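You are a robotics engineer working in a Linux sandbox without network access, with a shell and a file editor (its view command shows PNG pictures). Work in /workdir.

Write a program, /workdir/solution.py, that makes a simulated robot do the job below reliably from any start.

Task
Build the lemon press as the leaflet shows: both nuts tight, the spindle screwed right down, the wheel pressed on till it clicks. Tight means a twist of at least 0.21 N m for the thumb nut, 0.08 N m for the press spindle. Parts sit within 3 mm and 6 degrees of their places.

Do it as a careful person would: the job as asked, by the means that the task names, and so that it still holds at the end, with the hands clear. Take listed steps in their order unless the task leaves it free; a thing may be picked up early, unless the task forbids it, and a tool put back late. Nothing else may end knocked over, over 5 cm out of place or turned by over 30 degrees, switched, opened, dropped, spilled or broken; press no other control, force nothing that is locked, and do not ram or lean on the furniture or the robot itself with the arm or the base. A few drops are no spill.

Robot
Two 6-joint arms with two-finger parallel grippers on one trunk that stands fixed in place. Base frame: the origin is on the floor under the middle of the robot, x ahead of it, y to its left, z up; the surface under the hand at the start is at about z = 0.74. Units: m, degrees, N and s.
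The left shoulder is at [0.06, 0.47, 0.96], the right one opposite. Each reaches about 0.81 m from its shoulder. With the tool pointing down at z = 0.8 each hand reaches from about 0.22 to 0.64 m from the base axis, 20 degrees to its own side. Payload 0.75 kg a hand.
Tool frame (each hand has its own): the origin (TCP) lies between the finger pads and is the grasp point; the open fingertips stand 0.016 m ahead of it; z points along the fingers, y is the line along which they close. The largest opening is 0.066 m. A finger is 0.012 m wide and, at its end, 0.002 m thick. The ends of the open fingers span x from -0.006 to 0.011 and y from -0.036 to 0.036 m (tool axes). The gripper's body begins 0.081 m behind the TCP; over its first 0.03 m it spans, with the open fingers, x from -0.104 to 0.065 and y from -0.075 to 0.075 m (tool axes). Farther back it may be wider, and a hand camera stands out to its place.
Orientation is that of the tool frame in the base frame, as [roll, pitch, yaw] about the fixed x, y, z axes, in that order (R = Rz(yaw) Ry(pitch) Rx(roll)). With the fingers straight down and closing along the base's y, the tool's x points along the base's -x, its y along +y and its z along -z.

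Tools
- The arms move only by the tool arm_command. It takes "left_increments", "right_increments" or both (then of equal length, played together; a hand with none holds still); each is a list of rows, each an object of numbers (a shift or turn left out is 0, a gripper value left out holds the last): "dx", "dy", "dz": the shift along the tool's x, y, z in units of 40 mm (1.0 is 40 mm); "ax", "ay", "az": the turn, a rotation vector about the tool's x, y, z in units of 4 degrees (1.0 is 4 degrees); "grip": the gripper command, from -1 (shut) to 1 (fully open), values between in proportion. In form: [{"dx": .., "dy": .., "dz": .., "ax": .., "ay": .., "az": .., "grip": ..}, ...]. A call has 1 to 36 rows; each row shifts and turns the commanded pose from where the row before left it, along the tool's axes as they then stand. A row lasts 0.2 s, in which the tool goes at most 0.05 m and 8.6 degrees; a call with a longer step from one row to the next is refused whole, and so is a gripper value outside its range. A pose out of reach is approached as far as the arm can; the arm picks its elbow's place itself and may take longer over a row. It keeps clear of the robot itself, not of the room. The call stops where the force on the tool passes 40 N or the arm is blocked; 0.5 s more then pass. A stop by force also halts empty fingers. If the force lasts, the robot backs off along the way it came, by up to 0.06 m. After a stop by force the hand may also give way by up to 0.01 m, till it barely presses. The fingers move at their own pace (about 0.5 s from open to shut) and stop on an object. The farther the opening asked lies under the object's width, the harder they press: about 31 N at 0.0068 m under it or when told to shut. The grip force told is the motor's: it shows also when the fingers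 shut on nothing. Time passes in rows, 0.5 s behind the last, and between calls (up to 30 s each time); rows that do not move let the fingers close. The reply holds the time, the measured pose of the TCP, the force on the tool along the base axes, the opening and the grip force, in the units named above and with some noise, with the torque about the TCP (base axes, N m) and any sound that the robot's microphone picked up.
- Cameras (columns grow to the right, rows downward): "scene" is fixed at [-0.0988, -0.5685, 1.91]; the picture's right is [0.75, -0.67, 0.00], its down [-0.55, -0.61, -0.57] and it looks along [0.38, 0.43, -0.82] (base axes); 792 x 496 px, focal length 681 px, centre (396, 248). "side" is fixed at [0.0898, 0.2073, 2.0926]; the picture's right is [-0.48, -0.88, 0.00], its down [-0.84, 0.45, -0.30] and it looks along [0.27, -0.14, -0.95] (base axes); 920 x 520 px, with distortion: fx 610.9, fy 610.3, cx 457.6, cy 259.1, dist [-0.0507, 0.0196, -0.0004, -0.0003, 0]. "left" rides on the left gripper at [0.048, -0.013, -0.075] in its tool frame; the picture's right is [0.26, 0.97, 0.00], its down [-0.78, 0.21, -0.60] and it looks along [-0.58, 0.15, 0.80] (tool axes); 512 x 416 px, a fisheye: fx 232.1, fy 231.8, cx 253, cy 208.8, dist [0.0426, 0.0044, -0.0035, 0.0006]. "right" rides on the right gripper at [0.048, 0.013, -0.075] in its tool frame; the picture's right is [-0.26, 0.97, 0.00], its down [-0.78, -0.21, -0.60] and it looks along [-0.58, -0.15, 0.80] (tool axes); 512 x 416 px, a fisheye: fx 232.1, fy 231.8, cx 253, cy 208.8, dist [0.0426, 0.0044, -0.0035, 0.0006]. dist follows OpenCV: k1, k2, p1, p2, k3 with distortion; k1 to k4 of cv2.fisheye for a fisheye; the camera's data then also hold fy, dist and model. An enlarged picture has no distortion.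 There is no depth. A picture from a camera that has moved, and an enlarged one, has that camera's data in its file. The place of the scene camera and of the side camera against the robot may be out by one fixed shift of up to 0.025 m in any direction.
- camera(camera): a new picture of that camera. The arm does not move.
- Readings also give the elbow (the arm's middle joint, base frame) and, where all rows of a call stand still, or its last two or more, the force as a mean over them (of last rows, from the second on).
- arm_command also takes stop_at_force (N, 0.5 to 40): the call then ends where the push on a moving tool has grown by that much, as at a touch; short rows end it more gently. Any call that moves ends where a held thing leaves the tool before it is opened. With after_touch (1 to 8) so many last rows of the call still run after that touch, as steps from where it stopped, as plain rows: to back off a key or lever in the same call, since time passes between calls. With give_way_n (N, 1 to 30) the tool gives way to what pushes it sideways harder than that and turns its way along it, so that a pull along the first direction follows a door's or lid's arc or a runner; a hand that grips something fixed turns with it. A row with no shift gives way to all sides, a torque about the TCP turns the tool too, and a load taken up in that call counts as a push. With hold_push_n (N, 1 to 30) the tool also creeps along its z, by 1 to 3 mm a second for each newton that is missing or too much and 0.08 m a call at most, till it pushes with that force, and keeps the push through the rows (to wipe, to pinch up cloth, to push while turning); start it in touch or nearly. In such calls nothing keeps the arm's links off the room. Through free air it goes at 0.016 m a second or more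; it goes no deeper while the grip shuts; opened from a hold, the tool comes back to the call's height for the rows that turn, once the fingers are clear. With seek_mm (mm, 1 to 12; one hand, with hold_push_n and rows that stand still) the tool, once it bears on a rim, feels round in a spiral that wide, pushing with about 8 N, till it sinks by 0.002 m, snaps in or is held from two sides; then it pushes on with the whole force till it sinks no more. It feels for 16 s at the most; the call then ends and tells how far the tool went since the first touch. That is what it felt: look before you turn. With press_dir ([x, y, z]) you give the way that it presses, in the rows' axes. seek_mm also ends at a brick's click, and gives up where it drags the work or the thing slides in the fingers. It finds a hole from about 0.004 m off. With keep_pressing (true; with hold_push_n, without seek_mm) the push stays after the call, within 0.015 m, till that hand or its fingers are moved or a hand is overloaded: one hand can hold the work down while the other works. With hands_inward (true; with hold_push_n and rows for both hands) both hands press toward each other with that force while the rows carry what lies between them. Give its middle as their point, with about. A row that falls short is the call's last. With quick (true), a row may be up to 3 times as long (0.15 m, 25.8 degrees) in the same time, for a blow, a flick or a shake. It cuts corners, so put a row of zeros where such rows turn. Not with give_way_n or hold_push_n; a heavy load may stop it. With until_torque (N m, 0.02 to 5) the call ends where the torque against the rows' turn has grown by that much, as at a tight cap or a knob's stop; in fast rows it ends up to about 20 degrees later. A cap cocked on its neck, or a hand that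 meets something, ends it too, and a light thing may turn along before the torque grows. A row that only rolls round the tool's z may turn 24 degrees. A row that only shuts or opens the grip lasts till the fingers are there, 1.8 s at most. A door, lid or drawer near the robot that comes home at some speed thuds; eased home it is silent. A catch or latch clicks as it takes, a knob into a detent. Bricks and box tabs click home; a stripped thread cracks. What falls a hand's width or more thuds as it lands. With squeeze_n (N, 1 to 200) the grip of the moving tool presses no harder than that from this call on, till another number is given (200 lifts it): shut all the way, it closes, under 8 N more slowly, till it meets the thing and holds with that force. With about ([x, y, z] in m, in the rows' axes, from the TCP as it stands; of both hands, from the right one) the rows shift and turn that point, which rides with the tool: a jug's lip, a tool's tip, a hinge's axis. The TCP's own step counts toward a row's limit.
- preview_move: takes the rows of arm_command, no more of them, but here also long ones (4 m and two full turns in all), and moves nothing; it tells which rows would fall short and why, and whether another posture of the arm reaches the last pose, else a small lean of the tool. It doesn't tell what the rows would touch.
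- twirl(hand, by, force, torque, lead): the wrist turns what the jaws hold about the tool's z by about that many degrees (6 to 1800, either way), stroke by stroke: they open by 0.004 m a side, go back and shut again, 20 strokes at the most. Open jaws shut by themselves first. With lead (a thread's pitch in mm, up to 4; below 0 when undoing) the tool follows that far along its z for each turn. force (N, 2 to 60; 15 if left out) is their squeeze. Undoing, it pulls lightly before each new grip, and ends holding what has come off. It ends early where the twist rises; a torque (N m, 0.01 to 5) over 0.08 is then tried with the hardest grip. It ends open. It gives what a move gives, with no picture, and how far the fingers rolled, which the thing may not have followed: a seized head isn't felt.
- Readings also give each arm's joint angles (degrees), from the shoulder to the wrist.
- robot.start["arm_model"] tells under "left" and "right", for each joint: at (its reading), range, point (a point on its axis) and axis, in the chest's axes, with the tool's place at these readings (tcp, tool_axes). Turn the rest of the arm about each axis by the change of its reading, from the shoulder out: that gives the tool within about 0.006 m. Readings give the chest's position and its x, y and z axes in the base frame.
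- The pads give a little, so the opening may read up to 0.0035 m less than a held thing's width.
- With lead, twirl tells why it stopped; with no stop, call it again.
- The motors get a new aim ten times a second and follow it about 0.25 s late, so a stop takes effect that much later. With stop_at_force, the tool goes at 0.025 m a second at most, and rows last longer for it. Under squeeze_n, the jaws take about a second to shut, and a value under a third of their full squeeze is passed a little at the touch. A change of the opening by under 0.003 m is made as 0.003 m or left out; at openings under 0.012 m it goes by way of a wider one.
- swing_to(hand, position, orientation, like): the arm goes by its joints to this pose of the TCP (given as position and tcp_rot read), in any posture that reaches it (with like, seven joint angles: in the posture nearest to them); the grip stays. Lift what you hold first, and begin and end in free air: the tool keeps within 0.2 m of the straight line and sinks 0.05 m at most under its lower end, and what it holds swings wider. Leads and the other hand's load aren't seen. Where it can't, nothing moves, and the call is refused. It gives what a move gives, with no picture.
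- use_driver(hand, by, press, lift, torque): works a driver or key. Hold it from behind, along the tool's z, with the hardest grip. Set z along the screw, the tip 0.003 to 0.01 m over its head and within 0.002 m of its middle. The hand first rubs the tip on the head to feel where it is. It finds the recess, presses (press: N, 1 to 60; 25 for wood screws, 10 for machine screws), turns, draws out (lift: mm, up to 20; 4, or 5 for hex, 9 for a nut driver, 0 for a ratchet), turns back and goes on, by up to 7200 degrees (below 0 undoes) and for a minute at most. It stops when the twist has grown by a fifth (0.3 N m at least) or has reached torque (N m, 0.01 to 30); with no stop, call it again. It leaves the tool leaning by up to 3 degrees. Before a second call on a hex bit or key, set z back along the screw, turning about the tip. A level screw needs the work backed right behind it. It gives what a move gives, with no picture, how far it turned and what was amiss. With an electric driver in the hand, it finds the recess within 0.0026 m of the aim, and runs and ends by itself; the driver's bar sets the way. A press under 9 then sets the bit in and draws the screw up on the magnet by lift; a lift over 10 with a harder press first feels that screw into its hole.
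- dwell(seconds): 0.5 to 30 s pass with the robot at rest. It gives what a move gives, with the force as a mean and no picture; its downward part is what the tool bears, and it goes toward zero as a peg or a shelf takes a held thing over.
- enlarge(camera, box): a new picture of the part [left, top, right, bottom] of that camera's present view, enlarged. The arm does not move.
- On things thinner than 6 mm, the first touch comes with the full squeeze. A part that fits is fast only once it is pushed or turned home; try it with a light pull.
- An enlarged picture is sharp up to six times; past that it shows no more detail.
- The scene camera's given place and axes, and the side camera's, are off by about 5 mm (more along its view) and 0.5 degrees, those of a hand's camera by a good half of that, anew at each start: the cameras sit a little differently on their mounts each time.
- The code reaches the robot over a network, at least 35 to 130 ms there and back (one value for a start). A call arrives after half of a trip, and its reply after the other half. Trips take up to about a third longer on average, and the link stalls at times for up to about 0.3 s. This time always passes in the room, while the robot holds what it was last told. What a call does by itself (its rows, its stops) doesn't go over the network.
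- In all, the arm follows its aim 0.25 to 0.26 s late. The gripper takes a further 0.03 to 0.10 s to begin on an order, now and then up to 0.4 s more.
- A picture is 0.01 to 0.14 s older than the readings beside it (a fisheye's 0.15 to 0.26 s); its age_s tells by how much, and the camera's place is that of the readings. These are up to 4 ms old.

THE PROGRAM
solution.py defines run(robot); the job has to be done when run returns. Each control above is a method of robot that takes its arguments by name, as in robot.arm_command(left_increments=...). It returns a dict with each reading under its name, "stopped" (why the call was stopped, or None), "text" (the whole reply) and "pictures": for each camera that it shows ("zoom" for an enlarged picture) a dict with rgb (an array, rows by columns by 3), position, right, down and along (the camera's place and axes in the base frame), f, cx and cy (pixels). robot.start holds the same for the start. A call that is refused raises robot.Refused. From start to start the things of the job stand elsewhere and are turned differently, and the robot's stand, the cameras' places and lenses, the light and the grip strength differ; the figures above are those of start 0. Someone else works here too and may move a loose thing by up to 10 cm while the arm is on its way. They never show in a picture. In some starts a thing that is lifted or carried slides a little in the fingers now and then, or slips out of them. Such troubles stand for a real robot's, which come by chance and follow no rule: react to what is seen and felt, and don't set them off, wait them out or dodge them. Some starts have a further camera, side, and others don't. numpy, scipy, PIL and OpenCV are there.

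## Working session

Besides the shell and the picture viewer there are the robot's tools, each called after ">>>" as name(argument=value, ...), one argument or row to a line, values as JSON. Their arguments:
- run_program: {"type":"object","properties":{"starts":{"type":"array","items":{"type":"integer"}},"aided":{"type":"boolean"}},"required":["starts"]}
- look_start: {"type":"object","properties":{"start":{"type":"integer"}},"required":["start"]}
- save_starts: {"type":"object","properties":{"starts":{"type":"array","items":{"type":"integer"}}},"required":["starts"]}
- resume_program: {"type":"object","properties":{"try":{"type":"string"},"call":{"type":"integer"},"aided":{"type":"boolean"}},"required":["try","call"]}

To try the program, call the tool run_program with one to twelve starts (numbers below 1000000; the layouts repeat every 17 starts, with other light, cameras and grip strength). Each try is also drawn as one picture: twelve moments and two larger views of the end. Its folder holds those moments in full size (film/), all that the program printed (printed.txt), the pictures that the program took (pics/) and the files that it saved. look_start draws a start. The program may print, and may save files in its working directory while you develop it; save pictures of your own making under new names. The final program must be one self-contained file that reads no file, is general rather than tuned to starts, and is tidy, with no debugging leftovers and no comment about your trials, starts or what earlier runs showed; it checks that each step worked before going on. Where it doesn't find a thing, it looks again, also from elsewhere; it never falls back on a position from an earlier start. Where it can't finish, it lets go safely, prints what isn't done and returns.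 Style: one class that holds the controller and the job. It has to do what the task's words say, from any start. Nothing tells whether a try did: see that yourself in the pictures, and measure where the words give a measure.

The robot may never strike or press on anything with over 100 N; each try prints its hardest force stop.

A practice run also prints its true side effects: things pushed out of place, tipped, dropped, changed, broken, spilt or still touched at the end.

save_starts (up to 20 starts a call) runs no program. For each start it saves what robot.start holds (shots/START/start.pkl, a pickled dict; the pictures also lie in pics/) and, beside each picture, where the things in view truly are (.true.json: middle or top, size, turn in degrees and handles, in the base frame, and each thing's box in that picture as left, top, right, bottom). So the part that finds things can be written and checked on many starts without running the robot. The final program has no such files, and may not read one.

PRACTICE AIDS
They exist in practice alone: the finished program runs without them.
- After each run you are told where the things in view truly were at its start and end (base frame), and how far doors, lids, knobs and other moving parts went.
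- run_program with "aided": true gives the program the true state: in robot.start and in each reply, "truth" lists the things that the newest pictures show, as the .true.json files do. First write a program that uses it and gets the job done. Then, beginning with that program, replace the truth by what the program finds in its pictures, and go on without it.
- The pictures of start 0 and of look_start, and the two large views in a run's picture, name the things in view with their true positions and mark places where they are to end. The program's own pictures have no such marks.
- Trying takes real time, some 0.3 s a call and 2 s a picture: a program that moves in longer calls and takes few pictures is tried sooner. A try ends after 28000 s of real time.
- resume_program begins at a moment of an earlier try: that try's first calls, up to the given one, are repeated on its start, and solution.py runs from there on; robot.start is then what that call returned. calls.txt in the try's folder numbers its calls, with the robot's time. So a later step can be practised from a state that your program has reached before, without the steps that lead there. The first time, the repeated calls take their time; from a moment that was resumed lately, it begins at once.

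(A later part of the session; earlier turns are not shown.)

```bash
cd /workdir && ls && wc -l src/*.py && cat v/o1.txt | tail -120
```

```text
aims.py
an.py
build.py
cfg.py
core.py
core_bg.py
dev0.py
dev1.py
dims.py
e1.py
e2.py
e3.py
ed.py
exp1.py
exp2.py
exp3.py
exp4.py
exp5.py
exp6.py
exp7.py
exp8.py
explib.py
kin.py
lay
log.txt
m2.sh
mock.py
mont.py
off.py
off_bg.py
pics
plot.py
runs
shots
show.py
solution.py
src
start0
t1.py
t10.py
t11.py
t12.py
t13.py
t14.py
t15.py
t16.py
t17.py
t18.py
t19.py
t2.py
t20.py
t21.py
t22.py
t23.py
t24.py
t25.py
t26.py
t27.py
t27bg.py
t28.py
t29.py
t3.py
t30.py
t31.py
t32.py
t33.py
t34.py
t35.py
t36.py
t37.py
t38.py
t4.py
t5.py
t6.py
t7.py
t8.py
t9.py
top.py
txt.py
v
   148 src/10_geometry.py
   302 src/20_shapes.py
    46 src/25_grasps.py
   158 src/30_belief.py
   189 src/40_vision.py
   188 src/45_find.py
   145 src/50_motion.py
   197 src/55_plan.py
   290 src/60_handling.py
    89 src/65_screw.py
   246 src/70_job.py
  1998 total
start7 18 68s bas(504,2)3.6/-0.2 rac(406,274)3.5/-0.2 pan(363,-243)1.7/-0.1 sta(707,-236)1.2/-0.2 bea(536,-255)4.5/0.8 whe(393,-444)2.3 hoo(554,233)4.0/-0.2 ram(628,355)3.1/-0.2 spi(619,-447)2.1/1.2 nut(333,30)1.9/1.4 nut(334,-28)1.4/-0.3
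start1 8 31s bas(473,126)2.0/-0.2 rac(321,368)1.2/-0.2 pan(339,-126)1.4/1.1 sta(600,-158)1.5/-0.2 bea(507,-204)2.4/0.4 whe(393,-307)1.0 hoo(488,376)2.1/0.0 ram(632,467)1.1/0.0 SPINDLE!0.0/0.0 nut(313,64)1.4/1.2 nut(303,237)1.2/-0.2
tart14 18 55s bas(465,50)3.2/0.4 rac(333,343)2.7/-0.2 pan(373,-174)2.3/1.9 sta(601,-228)2.3/-0.2 bea(501,-229)3.7/-0.2 whe(335,-325)1.3 hoo(470,296)4.5/0.0 ram(651,397)3.0/-0.2 spi(692,-170)1.2/0.0 nut(302,183)2.7/1.1 nut(291,29)1.1/-0.2
tart16 18 57s bas(461,126)3.6/2.6 rac(327,377)2.6/-0.2 pan(366,-140)2.9/2.3 sta(602,-137)2.7/2.7 bea(518,-144)4.4/4.4 whe(387,-350)2.4 hoo(485,377)5.0/0.0 ram(557,498)2.8/0.0 spi(724,-266)0.9/0.2 nut(320,153)3.9/1.0 nut(287,40)1.0/-0.2
```

```bash
cd /workdir && cat src/10_geometry.py src/20_shapes.py src/25_grasps.py
```

```text
"""Builds the lemon press with two arms.

Lengths are in millimetres and angles in degrees. A pose is a 4 x 4 matrix; a twist is a shift followed by a
rotation vector. The poses of all things and the arms' calibration form one Kalman filter, which is fed by
fitting the edges of each thing's shape to the cameras' pictures.
"""
import itertools
from types import SimpleNamespace as Record

import cv2
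import numpy as np
from scipy.ndimage import binary_erosion
from scipy.spatial import ConvexHull, cKDTree
from scipy.spatial.transform import Rotation

TABLE = 740.0
RADIAN = np.pi / 180
UP = np.array([0.0, 0.0, 1.0])


# ---------------------------------------------------------------------------------------------------- geometry

def shift(x=0.0, y=0.0, z=0.0):
    pose = np.eye(4)
    pose[:3, 3] = x, y, z
    return pose


def turn(axis, angle):
    i, j = {"x": (1, 2), "y": (2, 0), "z": (0, 1)}[axis]
    pose = np.eye(4)
    pose[i, i] = pose[j, j] = np.cos(angle * RADIAN)
    pose[j, i] = np.sin(angle * RADIAN)
    pose[i, j] = -pose[j, i]
    return pose


def on_table(x, y, yaw=0.0):
    return shift(x, y, TABLE) @ turn("z", yaw)


def yaw_of(pose):
    return np.arctan2(pose[1, 0], pose[0, 0]) / RADIAN


def angle_between(a, b):
    return np.arctan2(length(np.cross(a, b)), np.dot(a, b)) / RADIAN


def length(vectors):
    return np.linalg.norm(vectors, axis=-1)


def unit(vectors):
    return vectors / (length(vectors)[..., None] + 1e-12)


def spread_out(points, count):
    """The indices of that many points which lie far from each other."""
    picks, distance = [0], length(points - points[0])
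    while len(picks) < min(count, len(points)):
        picks.append(int(distance.argmax()))
        distance = np.minimum(distance, length(points - points[picks[-1]]))
    return picks


def place_points(pose, points):
    return points @ pose[:3, :3].T + pose[:3, 3]


def invert(pose):
    inverse = np.eye(4)
    inverse[:3, :3] = pose[:3, :3].T
    inverse[:3, 3] = -pose[:3, 3] @ pose[:3, :3]
    return inverse


def pose_of(twist):
    pose = shift(*twist[:3])
    pose[:3, :3] = cv2.Rodrigues(np.asarray(twist[3:], float) * RADIAN)[0]
    return pose


def twist_between(start, end):
    step = invert(start) @ end
    return np.r_[step[:3, 3], Rotation.from_matrix(step[:3, :3]).as_rotvec() / RADIAN]


def adjoint(pose):
    """The matrix that carries a twist from the pose's own axes to the axes in which the pose is given."""
    matrix = np.zeros((6, 6))
    matrix[:3, :3] = matrix[3:, 3:] = pose[:3, :3]
    matrix[:3, 3:] = np.cross(pose[:3, 3], pose[:3, :3].T).T * RADIAN
    return matrix


# -------------------------------------------------------------------------------------------------- kinematics

SHOULDER = {"left": np.array([60.0, 470.0, 960.0]), "right": np.array([60.0, -470.0, 960.0])}
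JOINT_SIGNS = {"left": np.array([-1, 1, 1, -1, 1, -1]), "right": np.ones(6)}
JOINT_AXES = "zyyxyx"
LOWEST_JOINTS, HIGHEST_JOINTS = np.array([-165, -95, 18, -145, 9, -173]), np.array([165, 70, 168, 145, 125, 173])
ELBOW_OFFSET, UPPER_ARM, FOREARM, WRIST_TO_TOOL = 59.55, 300.0, 300.0, 200.3
LINKS = [np.eye(4), np.eye(4), shift(ELBOW_OFFSET, 0, UPPER_ARM) @ turn("y", -90), shift(FOREARM), np.eye(4), np.eye(4)]
FLANGE = shift(WRIST_TO_TOOL) @ turn("y", 90)


def link_poses(side, joints):
    """The poses of the six links, from the waist outward, and last that of the tool."""
    poses = [shift(*SHOULDER[side])]
    for link, axis, angle in zip(LINKS, JOINT_AXES, joints * JOINT_SIGNS[side]):
        poses.append(poses[-1] @ link @ turn(axis, angle))
    return poses[1:] + [poses[-1] @ FLANGE]


def tool_pose(side, joints):
    return link_poses(side, joints)[-1]


def joint_twists(side, joints):
    """The twist in the base frame for one degree of each joint, as columns."""
    poses = link_poses(side, joints)
    axes = np.array([pose[:3, "xyz".index(axis)] for pose, axis in zip(poses, JOINT_AXES)]) * JOINT_SIGNS[side][:, None]
    return np.vstack([np.cross([pose[:3, 3] for pose in poses[:6]], axes).T * RADIAN, axes.T])


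def solve_joints(side, pose):
    """The joint angles with the elbow up for a pose of the tool, or None if it is out of reach."""
    wrist = pose[:3, 3] - WRIST_TO_TOOL * pose[:3, 2] - SHOULDER[side]
    upper, crook = np.hypot(ELBOW_OFFSET, UPPER_ARM), np.arctan2(ELBOW_OFFSET, UPPER_ARM)
    cosine = (wrist @ wrist - upper ** 2 - FOREARM ** 2) / (2 * upper * FOREARM)
    if abs(cosine) > 1:
        return None
    bend = np.arccos(cosine)
    rise = np.arctan2(wrist[2], np.hypot(*wrist[:2])) + np.arctan2(FOREARM * np.sin(bend), upper + FOREARM * cosine)
    waist, shoulder, elbow = np.array([np.arctan2(wrist[1], wrist[0]), np.pi / 2 - crook - rise, bend + crook]) / RADIAN
    hand = (turn("z", waist) @ turn("y", shoulder + elbow - 90)).T @ pose @ turn("y", -90)
    wrist_angles = np.arctan2([hand[1, 0], np.hypot(hand[1, 0], hand[2, 0]), hand[0, 1]],
                              [-hand[2, 0], hand[0, 0], hand[0, 2]])
    return np.r_[waist, shoulder, elbow, wrist_angles / RADIAN] * JOINT_SIGNS[side]


def leaning(side, point, tilt=0.0, twist=0.0):
    """A tool pose whose fingers point down and, by the tilt, away from the shoulder."""
    outward = np.asarray(point) - SHOULDER[side]
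    return shift(*point) @ turn("z", np.arctan2(outward[1], outward[0]) / RADIAN) @ turn("y", 180 - tilt) @ turn("z", twist)


# ------------------------------------------------------------------------------------------------------ shapes
# A shape has sharp edges (points with tangents), upright cylinders whose outline depends on the view, convex
# solids that hide what lies behind them, and a skin of coloured surface points.

PLATE_TOP, ROD_OFFSET, ROD_TOP = 11.8, 93.0, 137.0
PAN_FLOOR, BOSS_TOP, POCKET_RADIUS = 3.0, 15.0, 40.1
STAVE_LENGTH, TUBE_LENGTH, BEAM_HEIGHT, NUT_HEIGHT, HOOP_HEIGHT, RAM_HEIGHT = 64.0, 92.0, 20.0, 12.0, 15.0, 68.0
THREAD_LENGTH, COLLAR_HEIGHT, STUB_TOP, WHEEL_HEIGHT = 46.0, 14.0, 26.0, 25.0
TIP_X, TIP_Z, FINGER_SLOPE, WIDEST = 3.5, 15.1, 0.104, 66.0
MOST_FACES = 18


def new_shape():
    return Record(points=[], tangents=[], cylinders=[], solids=[])


def circle(radius, centre=(0, 0), corners=72):
    angles = (np.arange(corners) + 0.5) * 2 * np.pi / corners
    return np.c_[np.cos(angles), np.sin(angles)] * radius + centre


def rectangle(half_x, half_y, centre=(0, 0), rounding=0.0, corners=24):
    arcs = circle(1.0, corners=corners if rounding else 4)
    return np.sign(arcs) * [half_x - rounding, half_y - rounding] + arcs * rounding + centre


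def turned(outline, angle):
    return np.asarray(outline, float) @ turn("z", angle)[:2, :2].T


def at_height(outline, z):
    return np.c_[outline, np.full(len(outline), z)]


def add_edge(shape, corners, spacing):
    """Samples a chain of straight lines evenly."""
    corners = np.asarray(corners, float)
    steps = np.diff(corners, axis=0)
    along = np.r_[0, np.cumsum(length(steps))]
    count = max(1, round(along[-1] / spacing))
    marks = (np.arange(count) + 0.5) * along[-1] / count
    piece = np.searchsorted(along, marks) - 1
    shape.tangents.append(unit(steps[piece]))
    shape.points.append(corners[piece] + unit(steps[piece]) * (marks - along[piece])[:, None])


def add_rim(shape, outline, z, spacing):
    add_edge(shape, at_height(np.vstack([outline, outline[:1]]), z), spacing)


def add_uprights(shape, outline, bottom, top, spacing):
    for x, y in outline:
        add_edge(shape, [(x, y, bottom), (x, y, top)], spacing)


def add_prism(shape, outline, bottom, top, colour):
    shape.solids.append((np.vstack([at_height(outline, bottom), at_height(outline, top)]), colour))


def add_cylinder(shape, radius, bottom, top, colour, centre=(0, 0), spacing=None):
    add_prism(shape, circle(radius, centre, 16), bottom, top, colour)
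    if spacing:
        for z in np.arange(bottom + spacing / 2, top, spacing):
            shape.cylinders.append((*centre, z, radius))


def add_ring(shape, inner, outer, bottom, top, colour, pieces=16):
    inside, outside = circle(inner / np.cos(np.pi / pieces), corners=pieces), circle(outer, corners=pieces)
    for k in range(pieces):
        add_prism(shape, [inside[k - 1], outside[k - 1], outside[k], inside[k]], bottom, top, colour)


def depth_in(planes, points):
    """How far each point lies inside each solid (points by solids); negative outside."""
    heights = points @ planes[..., :3].reshape(-1, 3).T + planes[..., 3].ravel()
    return -heights.reshape(len(points), *planes.shape[:2]).max(axis=2)


def finish(shape, spacing=4.0):
    """Turns the lists into arrays, the solids into their faces' planes, and samples the skin."""
    shape.points, shape.tangents = (np.vstack(rows + [np.zeros((0, 3))]) for rows in (shape.points, shape.tangents))
    shape.cylinders = np.reshape(shape.cylinders, (-1, 4))
    planes, skin, colours = [], [], []
    for corners, colour in shape.solids:
        hull = ConvexHull(corners)
        faces = np.unique(hull.equations.round(4) + 0.0, axis=0)
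        planes.append(np.resize(faces, (MOST_FACES, 4)))
        for face in faces:
            flat = corners[np.abs(corners @ face[:3] + face[3]) < 0.05]
            middle = flat.mean(axis=0)
            axes = np.linalg.svd(flat - middle)[2][:2]
            reach = np.abs((flat - middle) @ axes.T).max(axis=0)
            ticks = [((np.arange(n) + 0.5) / n * 2 - 1) * r for r, n in zip(reach, np.ceil(2 * reach / spacing))]
            grid = middle + np.array(list(itertools.product(*ticks))) @ axes
            grid = grid[depth_in(faces[None], grid)[:, 0] > -0.1]
            skin.append(np.c_[grid, np.tile(face[:3], (len(grid), 1))])
            colours += [colour] * len(grid)
    shape.planes, skin = np.array(planes), np.vstack(skin)
    outer = depth_in(shape.planes, skin[:, :3] + 0.3 * skin[:, 3:]).max(axis=1) < 0
    shape.skin, shape.normals, shape.colours = skin[outer, :3], skin[outer, 3:], np.array(colours)[outer]
    shape.corners = np.vstack([corners for corners, _ in shape.solids])
    shape.middle = (shape.corners.min(axis=0) + shape.corners.max(axis=0)) / 2
    shape.half = shape.corners.max(axis=0) - shape.middle
    shape.radius = length(shape.corners - shape.middle).max()
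    return shape


def base_shape():
    shape = new_shape()
    add_rim(shape, rectangle(114.5, 82.5, rounding=11.6), 11.5, 8)
    add_rim(shape, rectangle(115, 83, rounding=12), 1.0, 12)
    add_prism(shape, rectangle(115, 83, rounding=12, corners=12), 0, 11.5, "green")
    for peg in np.vstack([rectangle(45, 74.5), rectangle(74.5, 45)]):
        add_cylinder(shape, 3.8, 11.5, 16.5, "green", peg, 2.5)
        add_rim(shape, circle(3.8, peg), 12, 4)
    for x in (-ROD_OFFSET, ROD_OFFSET):
        add_cylinder(shape, 3.95, 11.5, ROD_TOP - 1, "steel", (x, 0), 5)
        add_rim(shape, circle(3, (x, 0)), ROD_TOP, 2)
    return finish(shape)


def pan_shape():
    shape = new_shape()
    add_rim(shape, rectangle(69.7, 69.7, rounding=9.7), 19.5, 7)
    add_rim(shape, rectangle(70, 70, rounding=10), 0.7, 10)
    add_rim(shape, rectangle(67.7, 67.7, rounding=7.7), 19.5, 10)
    add_prism(shape, rectangle(70, 70, rounding=10, corners=12), 0, PAN_FLOOR, "cream")
    add_cylinder(shape, 35, 0, BOSS_TOP, "cream")
    for angle in range(0, 360, 90):
        add_prism(shape, turned(rectangle(1.2, 63, (68.8, 0)), angle), 0, 19.7, "cream")
    add_prism(shape, rectangle(11.9, 13, (0, -83)), 0, PAN_FLOOR, "cream")
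    for side in (-1, 1):
        add_prism(shape, rectangle(1.25, 13, (side * 10.65, -83)), 0, 15, "cream")
        add_edge(shape, [(side * 11.9, -72, 15), (side * 11.9, -96, 15)], 4)
    add_edge(shape, [(-11.9, -72, 0.3), (-11.9, -96, 0.3), (11.9, -96, 0.3), (11.9, -72, 0.3)], 4)
    for angle in range(90, 450, 36):
        wall = turned(rectangle(1.2, 7.8, (46.4, 0)), angle)
        wedge = np.vstack([turned([(35.3, 9.6), (44.7, 9.6)], angle), turned([(44.7, -9.6), (35.3, -9.6)], angle + 36)])
        for outline in (wall, wedge):
            add_prism(shape, outline, 0, BOSS_TOP, "cream")
            add_rim(shape, outline, BOSS_TOP, 4)
        add_edge(shape, at_height(turned([(35, -7.5), (35, 7.5)], angle), BOSS_TOP), 4)
    return finish(shape)


def rack_shape():
    shape = new_shape()
    outline = rectangle(90, 45)
    add_rim(shape, outline, 19, 6)
    add_rim(shape, outline, 0, 8)
    add_uprights(shape, outline, 1, 18, 6)
    add_prism(shape, outline, 0, 19, "brown")
    for slot in RACK_SLOTS:
        add_rim(shape, rectangle(10.25, 5.9, slot[:2, 3]), 19, 8)
    return finish(shape)


def stave_shape():
    shape = new_shape()
    add_uprights(shape, rectangle(8.8, 4.3), 3, STAVE_LENGTH - 3, 4)
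    for z, end in ((2.3, 0.0), (STAVE_LENGTH - 2.3, STAVE_LENGTH)):
        add_rim(shape, rectangle(8.9, 4.4), z, 2)
        add_rim(shape, rectangle(7.5, 3.0), end, 2)
    shape.solids.append((np.vstack([at_height(rectangle(8.8, 4.3), z) for z in (2.3, STAVE_LENGTH - 2.3)]
                                   + [at_height(rectangle(7.5, 3.0), z) for z in (0, STAVE_LENGTH)]), "wood"))
    return finish(shape, 3)


def hoop_shape():
    shape = new_shape()
    for radius, z in ((49.2, HOOP_HEIGHT), (37.3, HOOP_HEIGHT), (37.3, 12), (49.3, 0), (46.7, 0)):
        add_rim(shape, circle(radius), z, 5)
    add_ring(shape, 37.3, 49.3, 12, HOOP_HEIGHT, "steel", 24)
    add_ring(shape, 46.7, 49.3, 0, 12, "steel", 24)
    return finish(shape)


def ram_shape():
    shape = new_shape()
    add_rim(shape, circle(33.8), 13, 4)
    add_rim(shape, circle(34), 0.5, 4)
    add_rim(shape, circle(13.8), RAM_HEIGHT, 3)
    add_cylinder(shape, 34, 0, 13, "wood", spacing=4)
    add_cylinder(shape, 14, 13, RAM_HEIGHT - 3, "wood", spacing=4)
    add_cylinder(shape, 14, RAM_HEIGHT - 3, RAM_HEIGHT, "steel")
    return finish(shape)


def stand_shape():
    shape = new_shape()
    for outline, top in ((rectangle(52.5, 30, (5, 0)), 6), (rectangle(22.5, 30, (80, 0)), 24)):
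        add_rim(shape, outline, top, 5)
        add_prism(shape, outline, 0, top, "brown")
    add_rim(shape, rectangle(75, 30, (27.5, 0)), 0, 6)
    add_rim(shape, circle(7.5, (80, 0)), 24, 3)
    return finish(shape)


def tube_shape():
    shape = new_shape()
    add_cylinder(shape, 9, 0, TUBE_LENGTH, "steel", spacing=4)
    for radius, z in itertools.product((9, 4.4), (0, TUBE_LENGTH)):
        add_rim(shape, circle(radius), z, 2)
    return finish(shape)


def beam_shape():
    shape = new_shape()
    outline = rectangle(108, 15)
    add_prism(shape, outline, 0, BEAM_HEIGHT, "green")
    add_uprights(shape, outline, 1, BEAM_HEIGHT - 1, 4)
    for z in (0, BEAM_HEIGHT):
        add_rim(shape, outline, z, 4)
        for x, radius in ((-ROD_OFFSET, 4.6), (0, 6.6), (ROD_OFFSET, 4.6)):
            add_rim(shape, circle(radius, (x, 0)), z, 2)
    return finish(shape)


def nut_shape():
    shape = new_shape()
    add_cylinder(shape, 14.9, 1, NUT_HEIGHT - 1, "brass", spacing=2.5)
    add_cylinder(shape, 14, 0, NUT_HEIGHT, "gleaming brass")
    for z, rim in ((0, 1), (NUT_HEIGHT, NUT_HEIGHT - 1)):
        add_rim(shape, circle(4.3), z, 1.5)
        add_rim(shape, circle(14.7), rim, 2.5)
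    return finish(shape)


def spindle_shape():
    """Its origin lies under the collar, its z points to the stub."""
    shape = new_shape()
    add_cylinder(shape, 14, 0, COLLAR_HEIGHT, "brass", spacing=2)
    add_cylinder(shape, 5, COLLAR_HEIGHT, STUB_TOP, "steel", spacing=2)
    add_cylinder(shape, 5.7, 3 - THREAD_LENGTH, 0, "steel", spacing=2)
    add_cylinder(shape, 3.5, -THREAD_LENGTH, 0, "steel")
    for radius, z in ((13.8, 0.3), (13.8, COLLAR_HEIGHT - 0.3), (4.8, STUB_TOP - 0.2), (3.5, -THREAD_LENGTH)):
        add_rim(shape, circle(radius), z, 2)
    return finish(shape, 3)


def wheel_shape():
    shape = new_shape()
    add_cylinder(shape, 12, 0, WHEEL_HEIGHT, "red", spacing=2.5)
    add_rim(shape, circle(11.6), WHEEL_HEIGHT - 0.4, 2)
    add_ring(shape, 33.6, 41.4, 0.8, 9.2, "red")
    for radius, z in itertools.product((33.8, 41.2), (1, 9)):
        add_rim(shape, circle(radius), z, 4)
    return finish(shape)


def finger_shape(side):
    """A finger on the tool's positive or negative y, with the jaws shut."""
    def inner(x, z):
        return x, side * FINGER_SLOPE * (TIP_Z - z), z

    def outer(x, z):
        return x, side * min(1.6 + 0.455 * (TIP_Z - z), 27), z

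    shape = new_shape()
    blade = [(-1.45, TIP_Z), (8.5, TIP_Z), (18.6, -36), (-19.9, -36)]
    knuckle = [(18.6, -36), (28, -45), (29, -53), (22, -62), (-22, -62), (-27, -55), (-19.9, -36)]
    for outline in (blade, knuckle, rectangle(20, 7, (0, -68))):
        shape.solids.append((np.array([face(x, z) for x, z in outline for face in (inner, outer)]), "dark"))
    add_edge(shape, [outer(16.4, -25), outer(8.5, TIP_Z)], 1.5)
    add_edge(shape, [inner(*blade[3]), inner(*blade[0]), inner(*blade[1])], 1.5)
    return finish(shape)


def palm_shape(side):
    """The rail, the motor, the hand camera and the bracket behind the fingers."""
    shape = new_shape()
    for outline, front, back in ((rectangle(20, 75), -74, -101), (rectangle(32, 27, (-9, 0)), -89, -215),
                                 (rectangle(23, 13, (43, 13 * side)), -68, -93),
                                 (rectangle(40, 23, (-78, 0)), -95, -143)):
        add_prism(shape, outline, back, front, "dark")
    return finish(shape, 8)


RACK_SLOTS = [shift(34 * k, y, 5) for y in (-26, 26) for k in range(-2, 3)]
STAND_SLOTS = [shift(x, 0, 6) for x in (-27.5, 27.5)]

ROUND = ("hoop", "ram", "tube", "nut", "spindle", "wheel")

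# The ways in which each thing can rest on the table, each with the turn after which it looks the same.
UPRIGHT = np.eye(4)
RESTINGS = {"base": [(turn("z", -180), 180)], "pan": [(UPRIGHT, 360)], "rack": [(UPRIGHT, 180)], "stand": [(UPRIGHT, 360)],
            "hoop": [(UPRIGHT, 0)], "nut": [(UPRIGHT, 0)], "wheel": [(UPRIGHT, 0)], "beam": [(UPRIGHT, 180)],
            "ram": [(UPRIGHT, 0), (shift(z=36.4) @ turn("y", 110), 360)],
            "spindle": [(shift(z=13.8) @ turn("y", 80.5), 360)],
            "stave": [(UPRIGHT, 180), (shift(0, 32, 4.4) @ turn("x", 90), 180), (shift(-32, 0, 8.9) @ turn("y", 90), 180)],
            "tube": [(UPRIGHT, 0), (shift(-46, 0, 9) @ turn("y", 90), 180)]}

# The looks of each material: mean and spread of log(red / green), log(blue / green) and log(green), less the table's.
COLOURS = {"table": [((0, 0, -0.05), (0.04, 0.04, 0.3))],
           "green": [((-0.17, -0.29, -0.45), (0.13, 0.08, 0.35))],
           "brown": [((0.42, -0.2, -0.85), (0.12, 0.09, 0.35))],
           "wood": [((0.46, -0.42, -0.55), (0.14, 0.11, 0.5))],
           "cream": [((0.2, -0.14, 0.25), (0.07, 0.08, 0.25))],
           "steel": [((0.13, -0.08, -0.35), (0.09, 0.075, 0.55)), ((0.06, -0.04, -0.85), (0.07, 0.06, 0.25))],
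           "brass": [((0.33, -0.8, -0.4), (0.13, 0.27, 0.7)), ((0.22, -0.4, -0.7), (0.09, 0.15, 0.4))],
           "gleaming brass": [((0.33, -0.8, -0.4), (0.13, 0.27, 0.7)), ((0.19, -0.3, 0.45), (0.07, 0.22, 0.2))],
           "red": [((1.0, -0.17, -0.85), (0.28, 0.18, 0.45))]}

# ------------------------------------------------------------------------------------------------------ grasps

ALL_ROUND, LEANS = range(0, 360, 15), range(-45, 46, 15)


def pinches(point, azimuths, tilts, width, bite, gap=7.0, use="carry", cost=0.0, frame=UPRIGHT):
    """Grasps of a point in a thing's axes. The jaws close across the azimuth, the fingers lean about that line
    by the tilt, and their tips reach past the point by the bite. A thing to be twirled lies on the tool's axis."""
    back = shift(0 if use == "twirl" else -3, 0, bite - TIP_Z)
    return [Record(pose=frame @ shift(*point) @ turn("z", azimuth) @ turn("y", 180 - tilt) @ back,
                   width=width, opening=width + 2 * gap, use=use, cost=cost) for azimuth in azimuths for tilt in tilts]


def wall_pinches(point, azimuths, tilts, width, bite, cost=0.0):
    """Grasps of a wall that runs round a thing's z, at a point turned by each azimuth."""
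    return [grasp for azimuth in azimuths for grasp in
            pinches(place_points(turn("z", azimuth), np.array(point)), (azimuth, azimuth + 180), tilts, width, bite, cost=cost)]


GRASPS = {
    "base": [grasp for x in (-ROD_OFFSET, ROD_OFFSET) for grasp in pinches((x, 0, 58), ALL_ROUND, LEANS, 8, 11, 9)],
    "pan": (wall_pinches((0, 68.8, 12), (-90, 0, 90), LEANS, 2.5, 5)
            + [grasp for x in (-35, 35) for grasp in wall_pinches((x, 68.8, 12), (0, 90, 180, 270), LEANS, 2.5, 5, 1.0)]),
    "stave": [grasp for z in (8, STAVE_LENGTH - 8) for grasp in
              pinches((0, 0, z), (0, 180), ALL_ROUND, 9, 7) + pinches((0, 0, z), (90, 270), ALL_ROUND, 18, 2.5, use="shift")],
    "hoop": wall_pinches((0, 43.3, HOOP_HEIGHT - 1.5), ALL_ROUND, (-15, 0, 15), 12, 5.5),
    "ram": pinches((0, 0, RAM_HEIGHT - 12), ALL_ROUND, ALL_ROUND, 28, 7, 6),
    "tube": [grasp for z in (12, TUBE_LENGTH - 12) for grasp in pinches((0, 0, z), ALL_ROUND, ALL_ROUND, 18, 7)],
    "beam": pinches((0, 0, 12), (0, 180), LEANS, 30, 6),
    "nut": pinches((0, 0, 6), ALL_ROUND, [0], 30, 2.3, use="twirl") + pinches((0, 0, 7.5), ALL_ROUND, LEANS, 30, 2, use="shift"),
    "spindle": (pinches((0, 0, 7), ALL_ROUND, [0], 28, 4.5, use="twirl")
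                + pinches((0, 0, -22), ALL_ROUND, (-80, -90, -105), 12, 5.5, 6, use="offer")
                + pinches((0, 0, 7), ALL_ROUND, ALL_ROUND, 28, 4, 5, use="shift")
                + pinches((0, 0, 7), np.arange(0, 360, 7.5), np.arange(-135, -44, 7.5), 28, 1.5, 5, use="shift", cost=0.5)
                + pinches((0, 7, 0), (0, 180), ALL_ROUND, 14, -7.2, 5, use="shift", cost=0.5, frame=turn("x", 90))),
    "wheel": pinches((0, 0, 19), ALL_ROUND, LEANS, 24, 5.5),
}

# The poses, in a thing's own axes, in which it looks and serves the same.
SPINS = [turn("z", angle) for angle in ALL_ROUND]
HALF_TURNS = [turn("z", 0), turn("z", 180)]
ALIKE = {"pan": [UPRIGHT], "hoop": SPINS, "ram": SPINS, "beam": HALF_TURNS, "nut": SPINS, "spindle": SPINS, "wheel": SPINS,
         "stave": HALF_TURNS + [pose @ shift(z=STAVE_LENGTH) @ turn("y", 180) for pose in HALF_TURNS],
         "tube": SPINS + [pose @ shift(z=TUBE_LENGTH) @ turn("y", 180) for pose in SPINS]}
```

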